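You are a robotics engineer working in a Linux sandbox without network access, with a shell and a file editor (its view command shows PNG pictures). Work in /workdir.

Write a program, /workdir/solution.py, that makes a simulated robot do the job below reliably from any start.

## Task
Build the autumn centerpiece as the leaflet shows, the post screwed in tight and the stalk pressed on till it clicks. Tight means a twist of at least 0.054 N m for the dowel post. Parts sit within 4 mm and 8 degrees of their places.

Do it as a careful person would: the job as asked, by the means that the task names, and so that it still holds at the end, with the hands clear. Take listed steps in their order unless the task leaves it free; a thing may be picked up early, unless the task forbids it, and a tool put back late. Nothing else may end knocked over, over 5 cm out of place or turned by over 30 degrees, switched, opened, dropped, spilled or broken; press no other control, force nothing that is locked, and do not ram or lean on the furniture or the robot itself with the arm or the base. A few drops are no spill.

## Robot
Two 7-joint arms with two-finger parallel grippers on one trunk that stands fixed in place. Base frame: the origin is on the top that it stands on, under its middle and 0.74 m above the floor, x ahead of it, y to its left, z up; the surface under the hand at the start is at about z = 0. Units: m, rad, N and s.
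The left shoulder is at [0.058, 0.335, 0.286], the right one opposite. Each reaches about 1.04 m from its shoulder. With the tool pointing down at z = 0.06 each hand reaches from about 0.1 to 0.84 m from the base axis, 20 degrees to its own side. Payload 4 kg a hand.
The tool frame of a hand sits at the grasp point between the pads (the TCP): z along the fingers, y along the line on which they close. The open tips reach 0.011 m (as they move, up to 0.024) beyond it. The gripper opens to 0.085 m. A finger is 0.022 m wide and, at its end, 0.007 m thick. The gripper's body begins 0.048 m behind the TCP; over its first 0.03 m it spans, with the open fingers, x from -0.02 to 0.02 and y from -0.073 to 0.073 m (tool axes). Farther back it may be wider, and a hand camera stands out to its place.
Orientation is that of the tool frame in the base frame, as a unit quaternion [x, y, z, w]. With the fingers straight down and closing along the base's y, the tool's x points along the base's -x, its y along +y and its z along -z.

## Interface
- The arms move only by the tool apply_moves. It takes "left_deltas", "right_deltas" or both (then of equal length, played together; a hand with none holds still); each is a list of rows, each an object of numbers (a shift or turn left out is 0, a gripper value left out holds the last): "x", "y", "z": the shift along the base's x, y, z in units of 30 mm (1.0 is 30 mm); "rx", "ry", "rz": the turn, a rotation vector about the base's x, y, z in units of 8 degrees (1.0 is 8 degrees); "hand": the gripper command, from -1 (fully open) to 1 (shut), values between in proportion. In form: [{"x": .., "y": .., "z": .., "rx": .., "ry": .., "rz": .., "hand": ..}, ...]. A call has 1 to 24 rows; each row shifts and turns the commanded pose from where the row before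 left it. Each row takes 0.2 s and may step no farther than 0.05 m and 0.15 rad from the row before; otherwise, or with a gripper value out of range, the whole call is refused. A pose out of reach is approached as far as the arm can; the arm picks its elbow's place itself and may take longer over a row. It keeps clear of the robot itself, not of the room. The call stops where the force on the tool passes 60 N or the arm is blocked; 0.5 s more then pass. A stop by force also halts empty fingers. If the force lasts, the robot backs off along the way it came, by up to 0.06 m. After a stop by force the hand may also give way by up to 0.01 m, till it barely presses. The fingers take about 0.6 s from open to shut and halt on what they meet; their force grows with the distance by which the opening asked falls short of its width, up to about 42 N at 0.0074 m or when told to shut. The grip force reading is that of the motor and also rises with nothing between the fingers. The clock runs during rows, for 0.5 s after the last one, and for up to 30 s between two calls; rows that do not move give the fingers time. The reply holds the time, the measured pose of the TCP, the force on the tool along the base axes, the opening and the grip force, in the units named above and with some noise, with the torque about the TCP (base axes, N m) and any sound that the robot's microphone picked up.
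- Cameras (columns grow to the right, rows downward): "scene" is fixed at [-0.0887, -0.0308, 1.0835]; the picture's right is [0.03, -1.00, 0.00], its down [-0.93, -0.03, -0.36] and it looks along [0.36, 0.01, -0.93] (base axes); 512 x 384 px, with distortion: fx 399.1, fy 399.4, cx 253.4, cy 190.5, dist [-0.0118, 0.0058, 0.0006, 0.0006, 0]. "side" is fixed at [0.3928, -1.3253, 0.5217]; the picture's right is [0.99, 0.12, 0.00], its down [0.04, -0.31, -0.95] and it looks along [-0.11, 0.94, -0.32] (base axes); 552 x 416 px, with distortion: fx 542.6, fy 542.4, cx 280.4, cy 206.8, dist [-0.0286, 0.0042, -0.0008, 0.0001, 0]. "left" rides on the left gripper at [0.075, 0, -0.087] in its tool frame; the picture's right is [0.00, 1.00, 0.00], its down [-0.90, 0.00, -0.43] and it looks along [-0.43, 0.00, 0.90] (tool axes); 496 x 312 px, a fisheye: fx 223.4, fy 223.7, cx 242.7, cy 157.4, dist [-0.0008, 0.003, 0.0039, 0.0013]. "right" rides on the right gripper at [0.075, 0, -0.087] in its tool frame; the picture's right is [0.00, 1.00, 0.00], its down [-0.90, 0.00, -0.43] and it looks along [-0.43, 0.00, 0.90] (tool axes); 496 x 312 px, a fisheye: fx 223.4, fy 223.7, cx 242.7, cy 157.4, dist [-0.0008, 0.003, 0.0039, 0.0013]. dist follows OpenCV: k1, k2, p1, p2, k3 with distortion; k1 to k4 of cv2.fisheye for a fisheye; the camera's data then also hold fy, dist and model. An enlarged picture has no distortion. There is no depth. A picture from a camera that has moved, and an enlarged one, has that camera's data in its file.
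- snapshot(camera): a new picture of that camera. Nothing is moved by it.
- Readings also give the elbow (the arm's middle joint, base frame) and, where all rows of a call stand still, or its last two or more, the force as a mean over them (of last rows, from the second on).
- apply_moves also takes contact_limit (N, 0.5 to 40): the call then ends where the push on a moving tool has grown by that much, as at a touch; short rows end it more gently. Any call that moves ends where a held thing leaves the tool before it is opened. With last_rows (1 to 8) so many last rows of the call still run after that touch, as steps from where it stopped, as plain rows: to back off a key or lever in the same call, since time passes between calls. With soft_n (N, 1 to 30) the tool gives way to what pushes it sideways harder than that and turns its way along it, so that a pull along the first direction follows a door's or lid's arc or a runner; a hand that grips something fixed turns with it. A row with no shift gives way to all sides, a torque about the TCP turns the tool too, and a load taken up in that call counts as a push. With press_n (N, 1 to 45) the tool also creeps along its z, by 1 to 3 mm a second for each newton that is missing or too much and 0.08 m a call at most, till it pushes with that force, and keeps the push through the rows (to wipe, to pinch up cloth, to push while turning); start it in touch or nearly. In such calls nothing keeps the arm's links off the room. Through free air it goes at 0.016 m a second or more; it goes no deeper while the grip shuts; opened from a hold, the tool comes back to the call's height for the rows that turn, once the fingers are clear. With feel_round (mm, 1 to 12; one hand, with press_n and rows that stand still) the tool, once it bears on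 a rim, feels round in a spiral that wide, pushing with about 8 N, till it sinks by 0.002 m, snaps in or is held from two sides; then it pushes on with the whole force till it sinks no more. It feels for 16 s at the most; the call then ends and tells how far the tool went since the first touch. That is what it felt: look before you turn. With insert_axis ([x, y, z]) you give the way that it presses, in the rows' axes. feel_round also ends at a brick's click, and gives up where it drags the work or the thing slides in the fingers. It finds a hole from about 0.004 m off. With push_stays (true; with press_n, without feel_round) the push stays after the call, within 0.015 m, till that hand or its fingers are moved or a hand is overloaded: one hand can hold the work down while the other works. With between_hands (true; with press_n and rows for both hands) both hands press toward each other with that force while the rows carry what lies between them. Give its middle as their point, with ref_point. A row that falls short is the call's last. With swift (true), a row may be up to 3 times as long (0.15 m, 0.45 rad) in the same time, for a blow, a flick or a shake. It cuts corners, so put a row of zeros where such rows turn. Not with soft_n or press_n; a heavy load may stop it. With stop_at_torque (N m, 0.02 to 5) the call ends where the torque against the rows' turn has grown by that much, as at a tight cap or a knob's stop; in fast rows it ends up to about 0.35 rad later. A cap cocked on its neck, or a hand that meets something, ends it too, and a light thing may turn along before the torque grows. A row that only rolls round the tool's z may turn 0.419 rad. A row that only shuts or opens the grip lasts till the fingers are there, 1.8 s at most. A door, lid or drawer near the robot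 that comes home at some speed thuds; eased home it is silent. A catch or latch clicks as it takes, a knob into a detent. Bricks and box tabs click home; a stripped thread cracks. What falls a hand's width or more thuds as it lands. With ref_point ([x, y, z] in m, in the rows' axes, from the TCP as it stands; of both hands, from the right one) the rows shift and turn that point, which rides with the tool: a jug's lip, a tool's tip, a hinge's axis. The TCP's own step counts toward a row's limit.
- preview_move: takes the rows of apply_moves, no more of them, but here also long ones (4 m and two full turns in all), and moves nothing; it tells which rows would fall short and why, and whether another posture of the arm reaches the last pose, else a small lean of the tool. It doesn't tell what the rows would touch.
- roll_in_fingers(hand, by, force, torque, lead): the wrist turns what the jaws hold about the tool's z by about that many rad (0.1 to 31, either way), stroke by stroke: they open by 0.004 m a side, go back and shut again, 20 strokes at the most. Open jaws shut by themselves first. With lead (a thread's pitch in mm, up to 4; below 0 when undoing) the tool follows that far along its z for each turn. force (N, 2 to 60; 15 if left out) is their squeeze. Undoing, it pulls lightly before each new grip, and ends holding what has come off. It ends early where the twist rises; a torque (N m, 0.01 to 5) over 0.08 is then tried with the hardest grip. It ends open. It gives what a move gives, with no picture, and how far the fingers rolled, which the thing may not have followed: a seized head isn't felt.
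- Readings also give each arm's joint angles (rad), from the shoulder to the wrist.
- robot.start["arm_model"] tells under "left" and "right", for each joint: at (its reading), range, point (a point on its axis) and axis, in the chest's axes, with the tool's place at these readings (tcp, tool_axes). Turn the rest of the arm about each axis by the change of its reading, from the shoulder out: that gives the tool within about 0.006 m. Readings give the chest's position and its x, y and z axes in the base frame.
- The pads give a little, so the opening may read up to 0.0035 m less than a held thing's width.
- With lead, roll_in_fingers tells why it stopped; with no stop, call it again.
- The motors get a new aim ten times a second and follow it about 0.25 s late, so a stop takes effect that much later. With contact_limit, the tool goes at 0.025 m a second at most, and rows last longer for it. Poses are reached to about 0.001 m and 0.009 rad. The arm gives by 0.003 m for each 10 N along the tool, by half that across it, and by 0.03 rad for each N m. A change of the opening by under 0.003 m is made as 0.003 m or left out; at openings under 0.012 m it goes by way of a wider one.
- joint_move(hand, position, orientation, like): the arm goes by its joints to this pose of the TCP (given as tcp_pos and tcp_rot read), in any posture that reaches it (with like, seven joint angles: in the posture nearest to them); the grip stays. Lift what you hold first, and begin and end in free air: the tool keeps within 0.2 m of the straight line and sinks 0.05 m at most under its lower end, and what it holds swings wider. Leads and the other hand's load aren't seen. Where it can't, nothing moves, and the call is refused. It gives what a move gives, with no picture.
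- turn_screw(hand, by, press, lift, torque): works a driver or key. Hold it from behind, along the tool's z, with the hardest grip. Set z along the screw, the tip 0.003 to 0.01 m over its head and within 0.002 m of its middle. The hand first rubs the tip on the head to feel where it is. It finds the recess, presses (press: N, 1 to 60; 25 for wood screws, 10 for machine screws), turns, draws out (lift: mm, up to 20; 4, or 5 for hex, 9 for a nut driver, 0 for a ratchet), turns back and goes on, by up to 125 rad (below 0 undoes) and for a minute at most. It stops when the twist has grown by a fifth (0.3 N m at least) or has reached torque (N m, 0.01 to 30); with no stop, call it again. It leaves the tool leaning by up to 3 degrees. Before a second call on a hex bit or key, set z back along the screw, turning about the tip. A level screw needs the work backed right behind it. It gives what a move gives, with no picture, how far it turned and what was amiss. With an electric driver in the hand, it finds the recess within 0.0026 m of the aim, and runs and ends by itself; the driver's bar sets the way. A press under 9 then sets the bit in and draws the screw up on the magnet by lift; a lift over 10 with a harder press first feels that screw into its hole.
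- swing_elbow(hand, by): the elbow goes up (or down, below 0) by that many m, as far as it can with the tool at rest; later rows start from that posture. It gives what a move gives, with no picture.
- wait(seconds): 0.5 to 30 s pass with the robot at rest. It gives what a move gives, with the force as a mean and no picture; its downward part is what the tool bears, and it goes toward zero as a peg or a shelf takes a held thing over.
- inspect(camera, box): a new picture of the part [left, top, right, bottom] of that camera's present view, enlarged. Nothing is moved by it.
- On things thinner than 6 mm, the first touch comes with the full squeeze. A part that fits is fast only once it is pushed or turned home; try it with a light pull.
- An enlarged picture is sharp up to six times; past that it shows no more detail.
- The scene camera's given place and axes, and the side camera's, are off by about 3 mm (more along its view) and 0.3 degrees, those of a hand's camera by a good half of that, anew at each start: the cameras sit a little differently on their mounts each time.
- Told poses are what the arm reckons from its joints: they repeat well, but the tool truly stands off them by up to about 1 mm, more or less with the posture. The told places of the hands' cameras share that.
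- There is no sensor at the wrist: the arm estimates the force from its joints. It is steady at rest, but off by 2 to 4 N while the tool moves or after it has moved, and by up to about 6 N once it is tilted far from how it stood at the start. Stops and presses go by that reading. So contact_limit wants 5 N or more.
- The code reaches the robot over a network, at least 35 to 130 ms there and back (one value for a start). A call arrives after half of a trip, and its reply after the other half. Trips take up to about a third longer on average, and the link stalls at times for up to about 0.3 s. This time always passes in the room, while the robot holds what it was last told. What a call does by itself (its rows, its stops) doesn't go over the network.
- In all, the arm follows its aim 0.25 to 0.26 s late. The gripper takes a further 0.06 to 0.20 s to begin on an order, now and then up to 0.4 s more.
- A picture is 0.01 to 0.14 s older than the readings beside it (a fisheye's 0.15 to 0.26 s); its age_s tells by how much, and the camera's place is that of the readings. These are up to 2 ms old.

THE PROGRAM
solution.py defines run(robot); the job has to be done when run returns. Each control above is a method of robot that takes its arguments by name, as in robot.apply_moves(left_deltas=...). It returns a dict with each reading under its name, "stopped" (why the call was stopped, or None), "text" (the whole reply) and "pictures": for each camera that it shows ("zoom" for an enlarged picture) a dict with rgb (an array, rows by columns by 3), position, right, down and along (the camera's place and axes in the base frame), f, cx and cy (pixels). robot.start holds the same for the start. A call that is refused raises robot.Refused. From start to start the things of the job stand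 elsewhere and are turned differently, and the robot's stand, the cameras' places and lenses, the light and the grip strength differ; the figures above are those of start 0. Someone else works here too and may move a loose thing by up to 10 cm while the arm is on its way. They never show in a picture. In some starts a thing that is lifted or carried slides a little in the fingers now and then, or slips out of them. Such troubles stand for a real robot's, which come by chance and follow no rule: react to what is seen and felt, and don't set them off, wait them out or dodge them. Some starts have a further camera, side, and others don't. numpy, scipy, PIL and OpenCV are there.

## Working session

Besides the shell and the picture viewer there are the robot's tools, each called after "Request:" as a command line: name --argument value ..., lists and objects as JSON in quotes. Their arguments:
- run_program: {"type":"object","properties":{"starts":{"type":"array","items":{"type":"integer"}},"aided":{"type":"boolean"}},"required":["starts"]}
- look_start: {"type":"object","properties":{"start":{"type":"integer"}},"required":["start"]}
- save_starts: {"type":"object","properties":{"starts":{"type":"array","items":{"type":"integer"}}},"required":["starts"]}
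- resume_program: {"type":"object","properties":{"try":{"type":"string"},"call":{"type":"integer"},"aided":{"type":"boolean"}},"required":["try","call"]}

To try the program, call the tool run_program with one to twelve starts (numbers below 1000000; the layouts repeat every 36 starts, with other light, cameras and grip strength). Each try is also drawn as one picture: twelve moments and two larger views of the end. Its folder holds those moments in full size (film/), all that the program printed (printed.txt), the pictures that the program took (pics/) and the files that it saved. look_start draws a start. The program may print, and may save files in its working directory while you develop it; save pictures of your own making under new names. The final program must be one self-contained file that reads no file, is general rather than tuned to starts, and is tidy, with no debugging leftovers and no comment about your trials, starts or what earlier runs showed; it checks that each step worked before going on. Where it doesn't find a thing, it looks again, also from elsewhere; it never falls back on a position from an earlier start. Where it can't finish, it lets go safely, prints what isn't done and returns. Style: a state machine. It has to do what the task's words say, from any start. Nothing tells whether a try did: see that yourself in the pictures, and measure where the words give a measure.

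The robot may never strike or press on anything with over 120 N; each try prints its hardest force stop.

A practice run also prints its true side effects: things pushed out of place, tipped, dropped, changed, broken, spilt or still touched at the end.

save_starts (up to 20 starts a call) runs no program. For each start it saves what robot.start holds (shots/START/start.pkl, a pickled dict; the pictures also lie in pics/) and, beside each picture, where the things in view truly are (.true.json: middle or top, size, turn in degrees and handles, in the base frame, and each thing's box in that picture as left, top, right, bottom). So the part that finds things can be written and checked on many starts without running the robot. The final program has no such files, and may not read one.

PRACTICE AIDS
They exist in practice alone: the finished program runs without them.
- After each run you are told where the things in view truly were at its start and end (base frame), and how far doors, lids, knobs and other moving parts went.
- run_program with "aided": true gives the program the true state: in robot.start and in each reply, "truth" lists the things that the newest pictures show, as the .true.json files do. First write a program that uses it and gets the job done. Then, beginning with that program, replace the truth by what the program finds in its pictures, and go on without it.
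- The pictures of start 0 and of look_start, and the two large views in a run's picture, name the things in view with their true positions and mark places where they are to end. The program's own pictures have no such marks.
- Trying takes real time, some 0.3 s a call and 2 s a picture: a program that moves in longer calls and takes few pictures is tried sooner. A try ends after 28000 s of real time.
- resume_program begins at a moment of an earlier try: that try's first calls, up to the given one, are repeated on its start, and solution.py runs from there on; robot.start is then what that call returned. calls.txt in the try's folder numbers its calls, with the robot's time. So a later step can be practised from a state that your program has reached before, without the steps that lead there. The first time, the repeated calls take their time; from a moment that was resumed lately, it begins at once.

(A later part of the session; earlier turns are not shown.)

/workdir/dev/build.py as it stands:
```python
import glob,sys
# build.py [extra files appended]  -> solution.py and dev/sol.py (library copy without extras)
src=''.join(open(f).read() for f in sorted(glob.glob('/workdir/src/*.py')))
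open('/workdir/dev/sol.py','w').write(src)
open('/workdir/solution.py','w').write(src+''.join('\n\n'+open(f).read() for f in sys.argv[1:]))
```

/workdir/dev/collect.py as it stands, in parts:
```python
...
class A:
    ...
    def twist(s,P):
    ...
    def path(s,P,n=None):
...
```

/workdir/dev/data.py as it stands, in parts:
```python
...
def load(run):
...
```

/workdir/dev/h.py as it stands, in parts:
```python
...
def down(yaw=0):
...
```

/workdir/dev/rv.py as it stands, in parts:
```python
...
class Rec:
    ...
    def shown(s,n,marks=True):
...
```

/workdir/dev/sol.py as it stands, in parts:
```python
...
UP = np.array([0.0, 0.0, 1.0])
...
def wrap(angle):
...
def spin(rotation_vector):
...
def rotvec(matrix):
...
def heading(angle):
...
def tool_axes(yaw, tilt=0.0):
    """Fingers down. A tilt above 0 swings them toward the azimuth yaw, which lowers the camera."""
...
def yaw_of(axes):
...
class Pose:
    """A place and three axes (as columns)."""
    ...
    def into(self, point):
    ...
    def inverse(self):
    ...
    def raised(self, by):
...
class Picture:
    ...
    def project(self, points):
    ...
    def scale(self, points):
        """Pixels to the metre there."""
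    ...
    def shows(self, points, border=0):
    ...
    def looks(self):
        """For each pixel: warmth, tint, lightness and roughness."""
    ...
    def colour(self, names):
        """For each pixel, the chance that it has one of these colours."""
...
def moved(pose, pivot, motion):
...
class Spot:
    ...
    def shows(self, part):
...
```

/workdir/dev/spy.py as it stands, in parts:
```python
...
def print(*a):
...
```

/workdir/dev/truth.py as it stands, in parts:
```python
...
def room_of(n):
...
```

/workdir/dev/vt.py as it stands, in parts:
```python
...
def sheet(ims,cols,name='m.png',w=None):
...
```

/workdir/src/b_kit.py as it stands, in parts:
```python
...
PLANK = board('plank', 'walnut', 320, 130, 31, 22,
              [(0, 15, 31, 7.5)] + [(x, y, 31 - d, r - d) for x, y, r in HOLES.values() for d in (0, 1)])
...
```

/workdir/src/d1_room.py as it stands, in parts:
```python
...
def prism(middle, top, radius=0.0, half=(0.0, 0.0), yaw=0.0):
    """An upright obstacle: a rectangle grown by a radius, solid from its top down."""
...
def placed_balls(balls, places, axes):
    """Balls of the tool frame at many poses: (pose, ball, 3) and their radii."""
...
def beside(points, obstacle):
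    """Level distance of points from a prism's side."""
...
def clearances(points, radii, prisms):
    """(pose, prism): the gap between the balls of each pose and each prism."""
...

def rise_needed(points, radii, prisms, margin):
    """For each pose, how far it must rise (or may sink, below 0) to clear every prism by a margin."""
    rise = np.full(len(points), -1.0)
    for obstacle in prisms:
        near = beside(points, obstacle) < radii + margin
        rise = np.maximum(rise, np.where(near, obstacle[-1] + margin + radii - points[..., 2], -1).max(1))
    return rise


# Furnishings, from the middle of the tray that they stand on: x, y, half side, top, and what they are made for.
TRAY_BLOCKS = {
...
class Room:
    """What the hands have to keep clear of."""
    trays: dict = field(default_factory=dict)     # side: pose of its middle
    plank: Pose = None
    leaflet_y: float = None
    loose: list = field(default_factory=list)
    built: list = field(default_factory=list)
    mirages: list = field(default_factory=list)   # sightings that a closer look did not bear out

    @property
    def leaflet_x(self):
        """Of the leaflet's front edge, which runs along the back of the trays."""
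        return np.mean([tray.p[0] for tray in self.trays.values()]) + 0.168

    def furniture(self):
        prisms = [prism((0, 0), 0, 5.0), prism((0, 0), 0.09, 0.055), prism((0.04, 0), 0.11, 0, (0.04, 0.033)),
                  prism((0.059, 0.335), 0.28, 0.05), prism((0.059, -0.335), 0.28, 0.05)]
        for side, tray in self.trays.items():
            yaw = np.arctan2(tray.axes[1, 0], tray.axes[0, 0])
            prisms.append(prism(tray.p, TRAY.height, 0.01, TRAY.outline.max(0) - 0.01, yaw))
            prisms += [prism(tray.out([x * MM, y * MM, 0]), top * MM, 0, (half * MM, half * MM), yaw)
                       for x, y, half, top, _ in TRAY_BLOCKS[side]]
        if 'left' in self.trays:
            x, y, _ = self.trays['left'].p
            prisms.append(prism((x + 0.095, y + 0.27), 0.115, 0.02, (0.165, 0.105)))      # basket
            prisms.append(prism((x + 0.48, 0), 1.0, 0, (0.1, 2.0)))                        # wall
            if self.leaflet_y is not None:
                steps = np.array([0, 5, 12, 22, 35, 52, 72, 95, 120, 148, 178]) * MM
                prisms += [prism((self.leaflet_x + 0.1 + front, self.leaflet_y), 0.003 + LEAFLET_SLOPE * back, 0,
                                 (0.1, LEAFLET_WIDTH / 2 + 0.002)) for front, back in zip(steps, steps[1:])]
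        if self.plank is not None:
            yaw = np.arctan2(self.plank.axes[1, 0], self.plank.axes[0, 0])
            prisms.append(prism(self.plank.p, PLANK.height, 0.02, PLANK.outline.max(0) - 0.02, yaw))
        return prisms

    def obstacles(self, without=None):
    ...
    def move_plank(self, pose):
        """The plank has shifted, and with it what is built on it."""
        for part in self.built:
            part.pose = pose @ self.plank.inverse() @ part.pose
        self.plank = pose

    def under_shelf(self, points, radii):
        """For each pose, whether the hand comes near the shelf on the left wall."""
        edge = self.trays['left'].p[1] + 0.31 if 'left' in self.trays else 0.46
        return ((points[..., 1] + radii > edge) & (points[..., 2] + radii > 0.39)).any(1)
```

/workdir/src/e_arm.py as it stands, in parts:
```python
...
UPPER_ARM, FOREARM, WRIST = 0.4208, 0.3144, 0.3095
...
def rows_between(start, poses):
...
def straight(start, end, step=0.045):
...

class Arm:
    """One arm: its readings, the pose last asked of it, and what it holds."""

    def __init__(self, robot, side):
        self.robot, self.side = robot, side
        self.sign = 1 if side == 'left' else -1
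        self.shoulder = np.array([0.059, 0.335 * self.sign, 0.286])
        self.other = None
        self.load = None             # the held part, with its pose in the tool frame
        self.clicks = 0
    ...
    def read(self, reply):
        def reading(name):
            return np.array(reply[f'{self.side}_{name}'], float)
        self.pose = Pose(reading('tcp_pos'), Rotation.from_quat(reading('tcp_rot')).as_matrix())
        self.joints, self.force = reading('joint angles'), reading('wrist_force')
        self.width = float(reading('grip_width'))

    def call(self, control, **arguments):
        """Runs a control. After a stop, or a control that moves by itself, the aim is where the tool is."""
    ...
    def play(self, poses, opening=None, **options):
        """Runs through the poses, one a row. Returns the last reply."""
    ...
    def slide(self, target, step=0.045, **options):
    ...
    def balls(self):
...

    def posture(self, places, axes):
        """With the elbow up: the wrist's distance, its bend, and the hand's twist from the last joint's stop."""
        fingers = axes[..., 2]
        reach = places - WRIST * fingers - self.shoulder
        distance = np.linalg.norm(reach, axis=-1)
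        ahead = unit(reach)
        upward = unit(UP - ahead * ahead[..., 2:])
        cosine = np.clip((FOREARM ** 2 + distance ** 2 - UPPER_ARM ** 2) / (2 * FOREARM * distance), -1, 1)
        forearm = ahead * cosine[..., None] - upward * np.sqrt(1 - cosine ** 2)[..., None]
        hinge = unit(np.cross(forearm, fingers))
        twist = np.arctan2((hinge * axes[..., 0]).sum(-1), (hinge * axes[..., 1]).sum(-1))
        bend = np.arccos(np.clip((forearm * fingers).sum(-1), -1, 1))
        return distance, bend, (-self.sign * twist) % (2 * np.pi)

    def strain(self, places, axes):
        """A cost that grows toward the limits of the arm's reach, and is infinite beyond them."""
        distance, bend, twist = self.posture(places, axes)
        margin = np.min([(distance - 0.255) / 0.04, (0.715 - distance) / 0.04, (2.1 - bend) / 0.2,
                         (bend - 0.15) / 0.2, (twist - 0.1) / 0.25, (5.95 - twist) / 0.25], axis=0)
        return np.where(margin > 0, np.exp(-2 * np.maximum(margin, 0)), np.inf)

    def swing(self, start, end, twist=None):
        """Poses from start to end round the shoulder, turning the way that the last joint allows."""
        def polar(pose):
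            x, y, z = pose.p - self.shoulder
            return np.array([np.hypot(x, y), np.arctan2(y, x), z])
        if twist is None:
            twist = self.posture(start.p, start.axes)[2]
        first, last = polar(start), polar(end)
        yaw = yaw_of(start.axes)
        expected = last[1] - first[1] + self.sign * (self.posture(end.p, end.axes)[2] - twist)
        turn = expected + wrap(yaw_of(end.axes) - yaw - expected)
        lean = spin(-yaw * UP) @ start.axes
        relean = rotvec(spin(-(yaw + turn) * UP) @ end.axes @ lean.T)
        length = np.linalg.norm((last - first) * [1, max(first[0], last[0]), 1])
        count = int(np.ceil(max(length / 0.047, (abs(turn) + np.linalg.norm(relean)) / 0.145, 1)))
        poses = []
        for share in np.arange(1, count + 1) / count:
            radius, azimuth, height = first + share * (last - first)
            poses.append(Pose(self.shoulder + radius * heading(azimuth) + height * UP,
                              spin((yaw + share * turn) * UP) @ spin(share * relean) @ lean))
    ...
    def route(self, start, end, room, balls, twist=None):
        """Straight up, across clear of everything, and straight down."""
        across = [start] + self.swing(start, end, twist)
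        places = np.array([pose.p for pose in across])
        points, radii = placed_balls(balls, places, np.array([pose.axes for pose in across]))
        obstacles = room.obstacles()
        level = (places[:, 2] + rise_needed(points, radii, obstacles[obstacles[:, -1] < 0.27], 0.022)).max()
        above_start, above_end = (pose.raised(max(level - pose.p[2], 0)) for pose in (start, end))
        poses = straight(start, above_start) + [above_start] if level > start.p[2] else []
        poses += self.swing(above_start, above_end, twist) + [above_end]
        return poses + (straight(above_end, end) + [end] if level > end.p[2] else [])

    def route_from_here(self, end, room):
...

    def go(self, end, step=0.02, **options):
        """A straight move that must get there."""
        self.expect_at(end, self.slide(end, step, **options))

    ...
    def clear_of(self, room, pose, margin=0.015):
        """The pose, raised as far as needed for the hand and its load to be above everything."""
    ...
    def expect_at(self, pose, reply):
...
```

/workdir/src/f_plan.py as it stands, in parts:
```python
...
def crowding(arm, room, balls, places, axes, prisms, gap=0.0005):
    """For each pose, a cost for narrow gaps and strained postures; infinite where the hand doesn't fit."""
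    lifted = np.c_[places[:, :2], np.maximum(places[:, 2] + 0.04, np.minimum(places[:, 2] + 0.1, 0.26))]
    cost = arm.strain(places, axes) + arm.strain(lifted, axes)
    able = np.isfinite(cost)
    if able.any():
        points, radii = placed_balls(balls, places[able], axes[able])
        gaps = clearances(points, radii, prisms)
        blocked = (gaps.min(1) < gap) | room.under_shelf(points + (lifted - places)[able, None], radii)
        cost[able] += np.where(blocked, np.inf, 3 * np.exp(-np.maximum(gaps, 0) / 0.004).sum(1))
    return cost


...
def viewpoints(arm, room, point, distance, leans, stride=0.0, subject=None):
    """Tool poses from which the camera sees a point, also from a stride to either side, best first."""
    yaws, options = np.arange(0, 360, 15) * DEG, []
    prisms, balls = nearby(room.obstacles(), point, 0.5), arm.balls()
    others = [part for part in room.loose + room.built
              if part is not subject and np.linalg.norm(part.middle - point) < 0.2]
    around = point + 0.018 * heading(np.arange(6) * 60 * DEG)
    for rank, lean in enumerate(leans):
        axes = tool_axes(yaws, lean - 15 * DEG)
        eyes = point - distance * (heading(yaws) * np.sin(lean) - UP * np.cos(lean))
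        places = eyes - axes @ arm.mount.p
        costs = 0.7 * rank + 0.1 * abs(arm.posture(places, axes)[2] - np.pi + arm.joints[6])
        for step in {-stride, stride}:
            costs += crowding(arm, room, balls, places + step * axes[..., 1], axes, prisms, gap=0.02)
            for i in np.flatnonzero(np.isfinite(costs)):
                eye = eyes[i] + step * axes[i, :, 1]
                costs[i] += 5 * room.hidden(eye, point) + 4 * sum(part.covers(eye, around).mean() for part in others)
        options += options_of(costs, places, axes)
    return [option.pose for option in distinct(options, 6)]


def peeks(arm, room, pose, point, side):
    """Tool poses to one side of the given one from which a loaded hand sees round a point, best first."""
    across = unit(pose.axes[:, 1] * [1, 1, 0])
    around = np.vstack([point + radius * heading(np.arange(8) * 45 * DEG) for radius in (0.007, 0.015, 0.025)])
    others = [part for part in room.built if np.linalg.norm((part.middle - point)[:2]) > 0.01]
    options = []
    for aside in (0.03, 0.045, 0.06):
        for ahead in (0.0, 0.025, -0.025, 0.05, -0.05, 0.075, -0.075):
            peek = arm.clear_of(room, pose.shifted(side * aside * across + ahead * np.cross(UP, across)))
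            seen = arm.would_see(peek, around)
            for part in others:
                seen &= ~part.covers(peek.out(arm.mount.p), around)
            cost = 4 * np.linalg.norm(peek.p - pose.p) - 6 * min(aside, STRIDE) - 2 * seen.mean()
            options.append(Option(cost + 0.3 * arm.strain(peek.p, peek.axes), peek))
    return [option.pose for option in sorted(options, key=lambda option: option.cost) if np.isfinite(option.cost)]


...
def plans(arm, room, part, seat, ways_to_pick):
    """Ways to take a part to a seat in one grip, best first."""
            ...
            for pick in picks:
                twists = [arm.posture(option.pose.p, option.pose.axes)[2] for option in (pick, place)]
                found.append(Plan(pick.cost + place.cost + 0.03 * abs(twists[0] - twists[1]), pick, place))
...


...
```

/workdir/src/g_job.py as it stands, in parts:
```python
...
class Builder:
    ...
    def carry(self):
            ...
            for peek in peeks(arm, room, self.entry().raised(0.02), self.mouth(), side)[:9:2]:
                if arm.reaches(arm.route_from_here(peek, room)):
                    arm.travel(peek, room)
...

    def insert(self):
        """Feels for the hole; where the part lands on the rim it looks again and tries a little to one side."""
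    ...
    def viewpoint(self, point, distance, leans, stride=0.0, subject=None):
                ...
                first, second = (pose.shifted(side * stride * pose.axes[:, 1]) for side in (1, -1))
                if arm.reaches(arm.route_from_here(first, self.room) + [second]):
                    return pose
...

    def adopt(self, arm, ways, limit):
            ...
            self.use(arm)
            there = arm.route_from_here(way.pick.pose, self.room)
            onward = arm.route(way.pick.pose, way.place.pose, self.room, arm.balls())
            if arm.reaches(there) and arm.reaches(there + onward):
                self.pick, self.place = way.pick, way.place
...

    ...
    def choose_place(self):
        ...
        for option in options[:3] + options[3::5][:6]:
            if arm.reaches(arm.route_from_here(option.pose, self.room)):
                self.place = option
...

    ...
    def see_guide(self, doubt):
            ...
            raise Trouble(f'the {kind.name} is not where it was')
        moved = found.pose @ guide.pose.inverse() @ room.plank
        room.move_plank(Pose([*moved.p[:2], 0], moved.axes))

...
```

View /workdir/m.png

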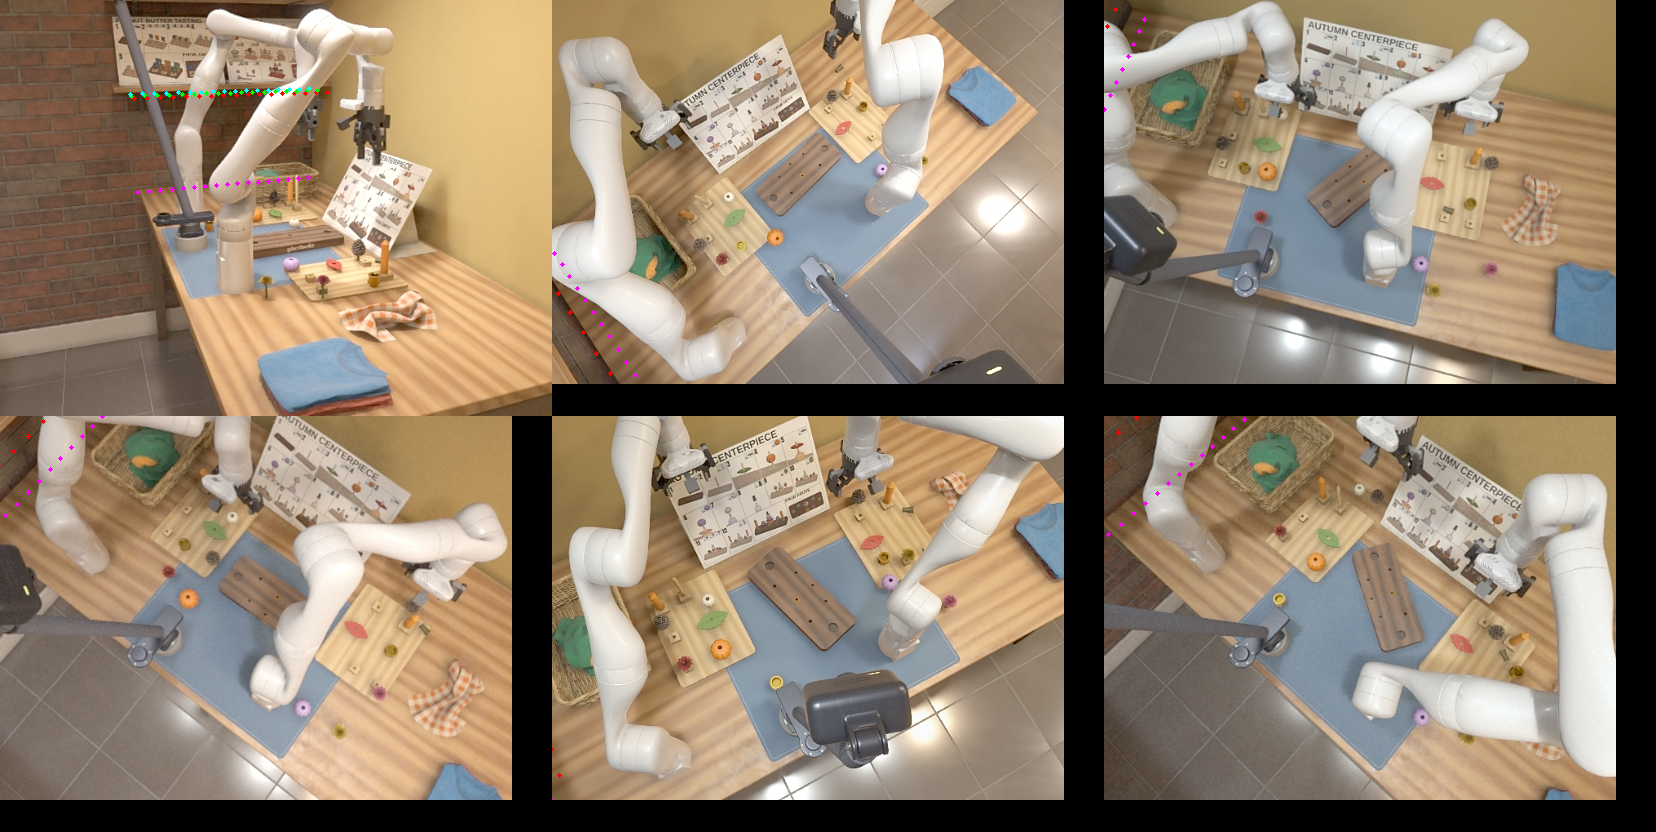

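```bash
cd /workdir && cp -r src /tmp/src_018 && python3 - <<'E'
p='src/e_arm.py'; s=open(p).read()
a=s.index("    def posture(self, places, axes):"); b=s.index("    def go(self, end, step=0.02")
s=s[:a]+'''    def posture(self, places, axes):
        return Posture.of(self, places, axes)

    def route(self, start, end, room):
        """Straight up, across by the arm's joints and above everything, and straight down."""
        first, last = (self.posture(pose.p, pose.axes).values for pose in
                       (self.clear_of(room, start), self.clear_of(room, end)))
        if start is self.aim:
            first[5] = self.joints[6] + wrap(first[5] - self.joints[6])
        count = int(np.linalg.norm((last - first) / [0.07, 0.09, 0.035, 0.1, 0.1, 0.12])) + 2
        places, axes = Posture(self, np.linspace(first, last, count)).tool()
        needed = places[:, 2] + room.rise(self.balls(), places, axes, 0.022)
        needed = ndimage.maximum_filter1d(needed, 5, mode='nearest')
        hill = np.minimum(np.maximum.accumulate(needed), np.maximum.accumulate(needed[::-1])[::-1])
        places[:, 2] = np.maximum(places[:, 2], hill)
        across = [Pose(*pair) for pair in zip(places, axes)]
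        stops = [start, across[0], *across, across[-1], end, end]
        return [pose for pair in zip(stops, stops[1:]) for pose in straight(*pair)]

    def reaches(self, room, *ends):
        """Whether the arm can go from where it is to these poses, one after the other."""
        poses = [pose for pair in zip((self.aim, *ends), ends) for pose in self.route(*pair, room)]
        posture = self.posture(np.array([pose.p for pose in poses]), np.array([pose.axes for pose in poses]))
        margin = posture.margin(room)
        if margin.min() < min(-0.3, margin[0] - 0.1):
            return False
        picks = sorted(set(np.linspace(len(poses) - 1, 0, 24).round().astype(int)))
        rows = rows_between(self.aim, [poses[i] for i in picks])
        try:
            return 'fall short' not in self.robot.preview_move(**{f'{self.side}_deltas': rows})['text']
        except self.robot.Refused:
            return False

    def travel(self, end, room, opening=None):
        """Follows a route in short legs, and keeps the elbow up between them."""
        if np.linalg.norm(self.aim.p - self.pose.p) > 0.003:
            self.aim = self.pose
        poses = self.route(self.aim, end, room)
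        for leg in np.array_split(poses, (len(poses) + 13) // 14):
            if np.linalg.norm(self.elbow - self.posture(self.pose.p, self.pose.axes).elbow()) > 0.055:
                self.call('swing_elbow', hand=self.side, by=0.2)
            self.expect_at(leg[-1], self.play([*leg, leg[-1]], opening))

    def unwind(self, pose):
        """Goes to a high pose by the joints, out of whatever posture the arm has got into."""
        self.slide(self.pose.raised(max(pose.p[2] - self.pose.p[2], 0)))
        self.call('joint_move', hand=self.side, position=pose.p.tolist(),
                  orientation=Rotation.from_matrix(pose.axes).as_quat().tolist(),
                  like=self.posture(pose.p, pose.axes).joints().tolist())

'''+s[b:]
s=s.replace('''        obstacles = room.obstacles()
        points, radii = placed_balls(self.balls(), pose.p[None], pose.axes[None])
        return pose.raised(max(rise_needed(points, radii, obstacles[obstacles[:, -1] < 0.27], margin)[0], 0))
''','''        return pose.raised(max(room.rise(self.balls(), pose.p[None], pose.axes[None], margin)[0], 0))
''')
s=s.replace("""        self.joints, self.force = reading('joint angles'), reading('wrist_force')
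""","""        self.joints, self.elbow, self.force = reading('joint angles'), reading('elbow'), reading('wrist_force')
""")
s=s.replace('''class Arm:
''','''class Posture:
    """An arm with its elbow up, at one pose or many.

    Its values: the wrist's azimuth, elevation and distance from the shoulder, and the wrist's roll, bend and twist.
    """

    def __init__(self, arm, values):
        self.arm, self.values = arm, values
        self.azimuth, self.elevation, self.distance, self.roll, self.bend, self.twist = values.T

    @classmethod
    def of(cls, arm, places, axes):
        x, y, z = (places - WRIST * axes[..., 2] - arm.shoulder).T
        wrist = [np.arctan2(y, x), np.arctan2(z, np.hypot(x, y)), np.sqrt(x * x + y * y + z * z)]
        hand = cls(arm, np.array(2 * wrist).T).forearm().swapaxes(-1, -2) @ axes
        turn = np.arctan2(hand[..., 2, 1], -hand[..., 2, 0])
        return cls(arm, np.array(wrist + [np.arctan2(hand[..., 1, 2], hand[..., 0, 2]),
                                          np.arccos(np.clip(hand[..., 2, 2], -1, 1)), wrap(np.pi + arm.sign * turn)]).T)

    def angle_of(self, link, other):
        """Between a link of the arm and the line from the shoulder to the wrist."""
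        return np.arccos(np.clip((link ** 2 + self.distance ** 2 - other ** 2) / (2 * link * self.distance), -1, 1))

    def forearm(self):
        pitch = np.pi / 2 - self.elevation + self.angle_of(FOREARM, UPPER_ARM)
        return Rotation.from_euler('ZY', np.array([self.azimuth, pitch]).T).as_matrix()

    def point(self, distance, elevation):
        direction = heading(self.azimuth).T * np.cos(elevation) + np.multiply.outer(UP, np.sin(elevation))
        return self.arm.shoulder + (distance * direction).T

    def elbow(self):
        return self.point(UPPER_ARM, self.elevation + self.angle_of(UPPER_ARM, FOREARM))

    def tool(self):
        hand = np.array([self.roll, self.bend, self.arm.sign * (self.twist - np.pi)]).T
        axes = self.forearm() @ Rotation.from_euler('ZYZ', hand).as_matrix()
        return self.point(self.distance, self.elevation) + WRIST * axes[..., 2], axes

    def joints(self):
        upper, lower = self.angle_of(UPPER_ARM, FOREARM), self.angle_of(FOREARM, UPPER_ARM)
        return np.array([-self.arm.sign * self.azimuth, np.pi / 2 - self.elevation - upper, 0.0, upper + lower,
                         self.arm.sign * self.roll, self.bend, self.twist])

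    def margin(self, room):
        """How far it is from the nearest limit of a joint and from the shelf; 1 is at ease."""
        outermost = np.maximum(self.elbow()[..., 1], self.point(self.distance, self.elevation)[..., 1])
        return np.min([(self.distance - 0.262) / 0.04, (0.715 - self.distance) / 0.04,
                       (self.distance * np.cos(self.elevation) - 0.1) / 0.05, (2.6 - abs(self.azimuth)) / 0.2,
                       (2.4 - abs(self.roll)) / 0.4, (1.98 - self.bend) / 0.15, (self.bend - 0.25) / 0.2,
                       (2.87 - abs(self.twist)) / 0.25, (room.shelf_y - 0.04 - outermost) / 0.04], axis=0)

    def strain(self, room):
        """A cost that grows toward those limits, and is infinite beyond them."""
        margin = self.margin(room)
        return np.where(margin > 0, np.exp(-2 * np.maximum(margin, 0)), np.inf)


class Arm:
''',1)
open(p,'w').write(s)

p='src/d1_room.py'; s=open(p).read()
a=s.index("def rise_needed("); b=s.index("# Furnishings, from")
s=s[:a]+s[b:]
a=s.index("    def under_shelf(self")
s=s[:a]+'''    def rise(self, balls, places, axes, margin):
        """For each pose, how far the balls must rise (or may sink, below 0) to pass over everything by a margin."""
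        points, radii = placed_balls(balls, places, axes)
        rise = np.full(len(points), -1.0)
        for obstacle in self.obstacles():
            if obstacle[-1] < 0.27:
                near = beside(points, obstacle) < radii + margin
                rise = np.maximum(rise, np.where(near, obstacle[-1] + margin + radii - points[..., 2], -1).max(1))
        return rise
'''
s=s.replace('''    def furniture(self):
''','''    @property
    def shelf_y(self):
        """Of the edge of the shelf on the left wall."""
        return self.trays['left'].p[1] + 0.31 if 'left' in self.trays else 0.46

    def furniture(self):
''')
s=s.replace('''        for part in self.built:
            part.pose = pose @ self.plank.inverse() @ part.pose
''','''        pose = Pose([*pose.p[:2], 0], spin(yaw_of(pose.axes) * UP))
        for part in self.built:
            part.pose = pose @ self.plank.inverse() @ part.pose
''')
s=s.replace("            yaw = np.arctan2(tray.axes[1, 0], tray.axes[0, 0])\n","            yaw = yaw_of(tray.axes)\n")
s=s.replace("""            yaw = np.arctan2(self.plank.axes[1, 0], self.plank.axes[0, 0])
            prisms.append(prism(self.plank.p, PLANK.height, 0.02, PLANK.outline.max(0) - 0.02, yaw))""","""            prisms.append(prism(self.plank.p, PLANK.height, 0.02, PLANK.outline.max(0) - 0.02, yaw_of(self.plank.axes)))""")
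open(p,'w').write(s)

p='src/f_plan.py'; s=open(p).read()
s=s.replace("cost = arm.strain(places, axes) + arm.strain(lifted, axes)","cost = arm.posture(places, axes).strain(room) + arm.posture(lifted, axes).strain(room)")
s=s.replace("""        points, radii = placed_balls(balls, places[able], axes[able])
        gaps = clearances(points, radii, prisms)
        blocked = (gaps.min(1) < gap) | room.under_shelf(points + (lifted - places)[able, None], radii)
        cost[able] += np.where(blocked, np.inf, 3 * np.exp(-np.maximum(gaps, 0) / 0.004).sum(1))""","""        gaps = clearances(*placed_balls(balls, places[able], axes[able]), prisms)
        cost[able] += np.where(gaps.min(1) < gap, np.inf, 3 * np.exp(-np.maximum(gaps, 0) / 0.004).sum(1))""")
s=s.replace("0.1 * abs(arm.posture(places, axes)[2] - np.pi + arm.joints[6])","0.1 * abs(arm.posture(places, axes).twist - arm.joints[6])")
s=s.replace("0.3 * arm.strain(peek.p, peek.axes)","0.3 * arm.posture(peek.p, peek.axes).strain(room)")
s=s.replace("arm.posture(option.pose.p, option.pose.axes)[2] for","arm.posture(option.pose.p, option.pose.axes).twist for")
open(p,'w').write(s)

p='src/g_job.py'; s=open(p).read()
s=s.replace("arm.reaches(arm.route_from_here(peek, room))","arm.reaches(room, peek)")
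s=s.replace("arm.reaches(arm.route_from_here(first, self.room) + [second])","arm.reaches(self.room, first, second)")
s=s.replace("""            there = arm.route_from_here(way.pick.pose, self.room)
            onward = arm.route(way.pick.pose, way.place.pose, self.room, arm.balls())
            if arm.reaches(there) and arm.reaches(there + onward):""","""            if arm.reaches(self.room, way.pick.pose) and arm.reaches(self.room, way.pick.pose, way.place.pose):""")
s=s.replace("arm.reaches(arm.route_from_here(option.pose, self.room))","arm.reaches(self.room, option.pose)")
s=s.replace("""        moved = found.pose @ guide.pose.inverse() @ room.plank
        room.move_plank(Pose([*moved.p[:2], 0], moved.axes))""","""        room.move_plank(found.pose @ guide.pose.inverse() @ room.plank)""")
open(p,'w').write(s)
E
python3 dev/build.py && python3 - <<'E'
import sys; sys.path.insert(0,'dev')
from vt import *
np.set_printoptions(precision=3,suppress=True,linewidth=200)
class Rob: pass
rob=Rob(); rob.start=pickle.load(open('shots/0/start.pkl','rb'))
M=rob.start['arm_model']
def fk(side,q):
    m=M[side]; R=np.array(m['tool_axes']).T; p=np.array(m['tcp'])
    for i in range(6,-1,-1):
        T=spin(np.array(m['axis'][i])*(q[i]-m['at'][i])); c=np.array(m['point'][i]); p=c+T@(p-c); R=T@R
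    return p+[0,0,0.2856],R
for side in('left','right'):
    a=Arm(rob,side)
    for pose in (a.pose,Pose([0.3,0.1*a.sign,0.1],tool_axes(0.7,0.6)),Pose([0.35,0.0,0.16],tool_axes(2.5,-1.0))):
        P=a.posture(pose.p,pose.axes); pl,ax=P.tool(); q=P.joints(); p,R=fk(side,q)
        print(side,P.values,'rt',np.abs(pl-pose.p).max().round(6),np.abs(ax-pose.axes).max().round(6),'fk',p-pose.p,np.degrees(np.linalg.norm(rotvec(R@pose.axes.T))).round(1),'elbow',P.elbow())
    room=room_of(0); t=time.time(); r=a.route(a.aim,pose,room); print(len(r),time.time()-t)
    PP=a.posture(np.array([x.p for x in r]),np.array([x.axes for x in r])); print(PP.margin(room).round(1)); print(np.array([x.p[2] for x in r]))
E
```

```text
left [-0.262  0.58   0.544 -0.001  1.272  2.88 ] rt 0.0 0.0 fk [ 0.001 -0.006 -0.   ] 0.0 elbow [0.209 0.295 0.677]
left [-1.271  0.189  0.37   0.754  0.863  0.548] rt 0.0 0.0 fk [-0.    -0.005 -0.   ] 0.0 elbow [0.126 0.117 0.639]
left [-1.14   0.206  0.201  2.669  1.085  3.09 ] rt 0.0 0.0 fk [ 0.    -0.005 -0.   ] 0.0 elbow [0.154 0.129 0.64 ]
37 0.062166452407836914
[-0.  -0.  -0.1 -0.1 -0.1 -0.1 -0.2 -0.2 -0.2 -0.2 -0.3 -0.3 -0.3 -0.4 -0.4 -0.4 -0.4 -0.5 -0.5 -0.5 -0.5 -0.6 -0.6 -0.6 -0.6 -0.7 -0.7 -0.7 -0.7 -0.8 -0.8 -1.  -1.2 -1.5 -1.5 -1.5 -1.5]
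[0.275 0.275 0.265 0.257 0.252 0.249 0.247 0.248 0.25  0.253 0.257 0.262 0.267 0.273 0.279 0.285 0.29  0.294 0.298 0.3   0.301 0.301 0.299 0.296 0.29  0.283 0.274 0.263 0.25  0.235 0.219 0.201 0.181
 0.16  0.16  0.16  0.16 ]
right [0.434 0.707 0.538 0.    1.382 2.707] rt 0.0 0.0 fk [ 0.     0.006 -0.   ] 0.0 elbow [ 0.15  -0.293  0.695]
right [ 0.851  0.403  0.177 -2.997  0.631 -0.008] rt 0.0 0.0 fk [ 0.001  0.005 -0.   ] 0.0 elbow [ 0.173 -0.205  0.67 ]
right [ 1.405  0.083  0.499 -0.867  1.378 -2.553] rt 0.0 0.0 fk [-0.     0.005 -0.001] 0.0 elbow [ 0.109 -0.034  0.576]
53 0.0998234748840332
[0.7 0.7 1.1 1.5 2.  2.4 2.8 3.3 3.7 4.  4.  4.  4.  4.  4.  4.  4.  4.  4.  4.  4.  4.  4.  4.  4.  4.  4.  4.  4.  4.  4.  4.  4.  4.  4.  4.  4.  4.  4.  4.  4.  4.  4.  3.9 3.5 3.  2.6 2.1 1.7
 1.3 1.3 1.3 1.3]
[0.326 0.326 0.32  0.315 0.309 0.304 0.298 0.293 0.288 0.283 0.278 0.274 0.269 0.265 0.26  0.256 0.252 0.248 0.244 0.24  0.237 0.233 0.23  0.226 0.223 0.22  0.217 0.214 0.211 0.208 0.205 0.202 0.2
 0.197 0.194 0.192 0.189 0.187 0.185 0.182 0.18  0.178 0.175 0.173 0.171 0.169 0.167 0.164 0.162 0.16  0.16  0.16  0.16 ]
```

```bash
cd /workdir && for s in 4 5 10; do echo "#### $s"; grep 'survey stalk\|missing' runs/018_start$s/log.txt; grep -v '~~\|head pan\|apply_moves' runs/018_start$s/log.txt | sed -n '/== stalk/,/== cone/p' | cut -c1-120 | grep -v recover | head -9; done; python3 - <<'E'
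import sys; sys.path.insert(0,'dev')
from rv import *
ims=[]
for n in (4,5,10):
    s=pickle.load(open(f'shots/{n}/start.pkl','rb')); ims.append(cv2.resize(s['pictures']['scene']['rgb'],None,fx=1.08,fy=1.08))
sheet(ims,3)
R=Rec('018_start4'); print(R[5].raw.shape,R[30].raw.shape)
E
```

```text
#### 4
   60     missing ['stalk']
  466 == stalk at post #240 real 868
  466    search #240
  554 !!! search: the stalk is nowhere to be seen
  558 == stalk at post #308 real 969
  558    search #308
  646 !!! search: the stalk is nowhere to be seen
  650 == stalk at post #376 real 1062
  650    search #376
  743 !!! search: the stalk is nowhere to be seen
#### 5
   59     survey stalk 1.05 at [ 511.6 -511.4    9.2] tilt 96
   59     missing []
  436 == stalk at post #254 real 815
  446     FAILED stalk pics [80, 81] 0.64+0.24 at [ 511.3 -512.0    8.0] tilt 95
  446 !!! locate: the stalk is not where it was
  451 == stalk at post #263 real 839
  451    search #263
  516 !!! search: the stalk is nowhere to be seen
  519 == stalk at post #323 real 920
  519    search #323
  592 !!! search: the stalk is nowhere to be seen
#### 10
   57     survey stalk 1.18 at [ 340.2 -399.0   23.4] tilt 0
   57     missing []
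  417 == stalk at post #235 real 744
  417    search #235
  453 == stalk at post #255 real 781
  460     FAILED stalk pics [78] 0.79+0.60 at [ 338.4 -397.6   25.1] tilt 0
  460 !!! locate: the stalk is not where it was
  464 == stalk at post #263 real 793
  464    search #263
  542 !!! search: the stalk is nowhere to be seen
  545 == stalk at post #324 real 891
(496, 496, 3) (496, 496, 3)
```

View /workdir/m.png

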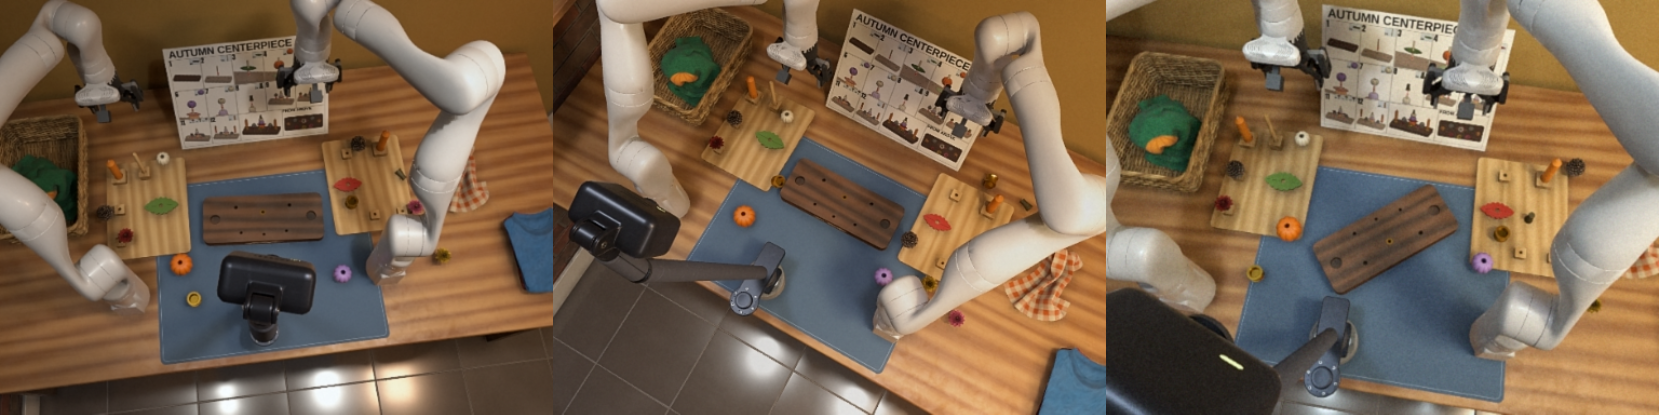

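```bash
cd /workdir && python3 - <<'E'
import sys; sys.path.insert(0,'dev')
from rv import *
ims=[]
def crop(P,pt,h=0.05,marks=None):
    c=P.project(np.array(pt)).astype(int); r=int(P.scale(np.array(pt))*h)
    ch=(np.dstack([P.colour(('olive',)),P.colour(('scales',)),P.colour(('brass',))])*255).astype('u1')
    f=lambda im:cv2.resize(cv2.copyMakeBorder(im,r,r,r,r,0)[c[1]:c[1]+2*r,c[0]:c[0]+2*r],(230,230))
    print(P.n,P.looks()[c[1]-3:c[1]+4,c[0]-3:c[0]+4].mean((0,1)))
    return np.vstack([f(P.raw if marks is None else marks),f(ch)])
R=Rec('018_start4'); pt=[0.33,-0.44,0.018]
for n in [n for n in R.pics if n<110 and R.pics[n]['state'] in('survey','search') and R[n].shows(np.array(pt),40)][:3]: ims.append(crop(R[n],pt,0.06))
R=Rec('018_start5'); pt=[0.511,-0.512,0.009]
for n in (80,81): ims.append(crop(R[n],pt,0.035,R.shown(n)))
R=Rec('018_start10'); pt=[0.339,-0.398,0.024]
for n in (77,78): ims.append(crop(R[n],pt,0.035,R.shown(n)))
sheet(ims,7)
E
grep "olive\|scales\|brass" src/c0_colours.py; cat dev/label.py dev/train.py | cut -c1-220
```

```text
5 [ 0.55  0.07  5.17 -4.1 ]
15 [ 0.51  0.01  5.32 -4.12]
84 [ 0.63  0.06  5.28 -4.24]
80 [ 0.49 -0.03  4.8  -3.16]
81 [ 0.56 -0.05  4.58 -3.1 ]
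77 [ 0.1   0.09  3.99 -4.1 ]
78 [ 0.76 -0.15  4.15 -2.73]
    ('olive',   8.1, ( 0.45, -0.06, 4.25, -3.10), (0.06, 0.031, 0.18, 0.31)),
    ('olive',   7.0, ( 0.58, -0.13, 4.18, -2.94), (0.05, 0.028, 0.25, 0.61)),
    ('scales',  3.2, ( 0.47,  0.10, 3.44, -1.45), (0.15, 0.054, 0.41, 0.60)),
    ('scales',  7.1, ( 0.36,  0.07, 4.17, -1.81), (0.06, 0.023, 0.30, 0.45)),
    ('brass',   4.7, ( 1.33, -0.34, 4.42, -2.49), (0.13, 0.068, 0.25, 0.59)),
    ('brass',   4.6, ( 0.73, -0.30, 5.13, -2.67), (0.14, 0.091, 0.35, 0.49)),
    ('brass',   2.3, ( 0.14, -0.10, 5.45, -3.21), (0.14, 0.075, 0.18, 0.63)),
    ('brass',   0.0, ( 1.23,  0.03, 3.74, -2.12), (0.21, 0.160, 0.49, 0.54)),
# labelled pixel samples for the colour table
from vt import *
import os
ST=pickle.load(open('/workdir/dev/stalks.pkl','rb')); rng=np.random.default_rng(0); S={}; ims=[]
def add(name,F,m,n):
    if m.sum()>25: S.setdefault(name,[]).append(F[m][rng.integers(0,m.sum(),min(n,m.sum()*2))])
for run in list(ST)+['012_start3']:
    V=[v for v in views(run) if v['tag'] in('survey','pre','after')]
    room=room_of(int(run.split('start')[1])); off=room.trays['left'].p
    for v in V:
        P=picture_of(v); F=P.looks(); free=np.ones(F.shape[:2],bool); lab=np.zeros(F.shape[:2],'u1')
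        parts=[part_of(t) for t in v['truth'] if t['name'] in NAMES]; tilts=[t['tilt'] for t in v['truth'] if t['name'] in NAMES]
        if v['tag']=='survey':
            for p in room.loose:
                if all(np.linalg.norm(p.middle-q.middle)>0.02 for q in parts): free&=~silhouette(P,p,-0.008)
        yy,xx=np.mgrid[:F.shape[0],:F.shape[1]]; px=np.dstack([xx,yy]); X=P.at_height(px,0.0)
        hid=cv2.dilate(cv2.resize(P.behind_fingers(X[::4,::4]).astype('u1'),F.shape[1::-1],interpolation=cv2.INTER_NEAREST),np.ones((9,9)))>0; free&=~hid
        big=[silhouette(P,p,-0.004 if t in(0,180,90) else -0.012) for p,t in zip(parts,tilts)]
        for b in big: free&=~b
        for i,(p,t) in enumerate(zip(parts,tilts)):
            k=p.kind; zr=(0.044,0.062) if 'dahlia' in k.name else (0.02,0.066) if k is CONE else (0.03,0.138) if k is POST else (0.02,0.1) if k is CANDLE else (0.01,0.032) if k is HOLDER and p.middle[2]>0.03 else None
            if t not in(0,180,90) and k not in(ORANGE,LILAC,CREAM,HOLDER): continue
            if t in (0,180): p=Part(k,fit_part(k,p.pose,freedom((1.5,1.5,0)),[P],trials=100).pose) if P.shows(p.middle,20) else p
            m=silhouette(P,p,(0.003 if k is not POST else 0.002) if t in(0,180) else 0.007,zr)
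            for j,b in enumerate(big):
                if j!=i and parts[j].middle[2]>p.middle[2]: m&=~b
            m&=~hid
            if k in(ORANGE,LILAC,CREAM): m&=F[...,2]>np.median(F[...,2][m])-0.7 if m.any() else False
            add(k.colours[0],F,m,250 if v['tag']=='survey' else 500); lab[m]=255
        if v['tag']!='survey': continue
        d=np.hypot(*(px-P.project(ST[run])).transpose(2,0,1))/P.scale(ST[run]); free&=d>0.032
        m=(d<0.014)&(P.tones[...,0]/2.2<0.27)&(F[...,2]<4.45); m=cv2.erode(m.astype('u1'),np.ones((3,3)))>0
        if run!='008_start12': add('olive',F,m,400); lab[m]=255
        pl=Part(PLANK,room.plank); add('walnut',F,silhouette(P,pl,0.004)&free&(X[...,0]>0.16),300); free&=~silhouette(P,pl,-0.004)
        for tr in room.trays.values():
            t=Part(TRAY,tr); add('pale',F,silhouette(P,t,0.01)&free,300); free&=~silhouette(P,t,-0.01)
        x,y=X[...,0],X[...,1]
        mat=(x>0.13)&(x<0.39)&(y>-0.28)&(y<0.24)&(F[...,0]<0.1); add('mat',F,mat&free,200)
        back=(x>off[0]+0.16)&(abs(y-off[1]+0.282)<0.45)
        add('paper',F,back&free&(F[...,0]<0.33)&(F[...,2]>4.3)&(abs(F[...,1])<0.12),100)
        add('other',F,free&~back&~mat&(x>-0.03)&(x<0.66)&(y<off[1]+0.14)&(y>off[1]-0.95),900)
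pickle.dump({k:np.vstack(v) for k,v in S.items()},open('/workdir/dev/samples.pkl','wb'))
for k,v in S.items(): X=np.vstack(v); print(k,len(v),len(X),np.median(X,0),X.std(0))
import pickle,numpy as np
from scipy.optimize import minimize
from scipy.special import logsumexp
S=pickle.load(open('/workdir/dev/samples.pkl','rb')); rng=np.random.default_rng(0)
S['other']=np.vstack([S['other'],S.pop('mat')])
N=dict(other=8,paper=2,pale=3,walnut=2,green=2,coral=1,orange=2,lilac=2,cream=2,olive=2,scales=2,brass=4,red=2,yellow=2,pink=1)
PRI=dict(other=10,paper=2,pale=4,walnut=2)
names=list(N); X=[];Y=[]
for i,k in enumerate(names):
    n=3000*PRI.get(k,1); x=S[k][rng.integers(0,len(S[k]),n)].astype(float); x+=rng.standard_normal(x.shape)*[0.035,0.015,0.13,0.15]; X.append(x); Y+= [i]*n
def em(x,k):
    best=None
    for t in range(3):
        mu=x[rng.integers(0,len(x),k)]; sd=np.tile(x.std(0),(k,1)); w=np.zeros(k)
        for it in range(50):
            l=w-np.log(sd).sum(1)-0.5*(((x[:,None]-mu)/sd)**2).sum(2); z=logsumexp(l,1); r=np.exp(l-z[:,None]); n=r.sum(0)+1e-6
            mu=r.T@x/n[:,None]; sd=np.sqrt(np.maximum(r.T@x**2/n[:,None]-mu**2,1e-4)); w=np.log(n/len(x))
        if best is None or z.mean()>best[0]: best=(z.mean(),w,mu,sd)
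    return best[1:]
W=[];MU=[];SD=[];C=[]
for i,k in enumerate(names):
    w,mu,sd=em(X[i][:12000],N[k]); W+=list(w+np.log(PRI.get(k,1))-np.log(sd).sum(1)); MU+=list(mu); SD+=list(sd); C+=[i]*N[k]
X=np.vstack(X);Y=np.array(Y);C=np.array(C);K=len(C); own=C[None]==Y[:,None]
W=np.array(W);MU=np.array(MU);SD=np.array(SD); X2=X**2
def f(p):
    w=W+p[:K]; mu=MU+p[K:5*K].reshape(K,4)*SD; sd=SD*np.exp(p[5*K:].reshape(K,4)); a=1/sd**2
    l=w-0.5*(X2@a.T-2*X@(mu*a).T+(mu**2*a).sum(1)); l-=l.max(1,keepdims=True); e=np.exp(l); z=e.sum(1); eo=e*own; zo=eo.sum(1)+1e-3*z
    g=(e/z[:,None]-(eo+1e-3*e)/zo[:,None])/len(X); g0=g.sum(0); g1=g.T@X; g2=g.T@X2
    gm=(g1-g0[:,None]*mu)*a*SD; gs=(g2-2*mu*g1+mu**2*g0[:,None])*a
    lam=np.r_[np.full(K,2e-5),np.full(8*K,4e-4)]
    return np.log(z/zo).mean()+(lam*p**2).sum(),np.r_[g0,gm.ravel(),gs.ravel()]+2*lam*p
print(f(np.zeros(9*K))[0]); r=minimize(f,np.zeros(9*K),jac=True,method='L-BFGS-B',options=dict(maxiter=250)); p=r.x; print(r.fun)
w=W+p[:K]; mu=MU+p[K:5*K].reshape(K,4)*SD; sd=SD*np.exp(p[5*K:].reshape(K,4)); w-=w.min()
l=w-0.5*(((X[:,None]-mu)/sd)**2).sum(2); e=np.exp(l-logsumexp(l,1)[:,None]); Pc=e@(C[:,None]==np.arange(len(names)))
for i,k in enumerate(names):
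    m=Pc[Y==i].mean(0); print(k.ljust(7),' '.join('%s %.2f'%(names[j],m[j]) for j in np.argsort(-m)[:4]))
rows=''.join("    (%-9s %4.1f, (%5.2f, %5.2f, %4.2f, %5.2f), (%4.2f, %5.3f, %4.2f, %4.2f)),\n"%(repr(names[C[i]])+',',w[i],*mu[i],*sd[i]) for i in range(K))
open('/workdir/src/c0_colours.py','w').write('''

# ---------------------------------------------------------------- colours

# Swatches: the colour, its log weight, and the middle and spread of warmth, tint, lightness and roughness.
SWATCHES = [
'''+rows+''']


def colour_shares(looks):
    """For each colour, a map of the chance that a pixel has it."""
    names, weights, middles, spreads = (np.array(column) for column in zip(*SWATCHES))
    terms = np.hstack([middles, np.full_like(middles, -0.5)]) / np.tile(spreads, 2) ** 2
    fits = terms.astype(np.float32) @ np.dstack([looks, looks ** 2]).reshape(-1, 8).T
    fits += (weights - 0.5 * ((middles / spreads) ** 2).sum(1))[:, None].astype(np.float32)
    fits = np.exp(np.maximum(fits - fits.max(0), -30))
    fits /= fits.sum(0)
    return {name: fits[names == name].sum(0).reshape(looks.shape[:2]) for name in set(names)}
''')
```

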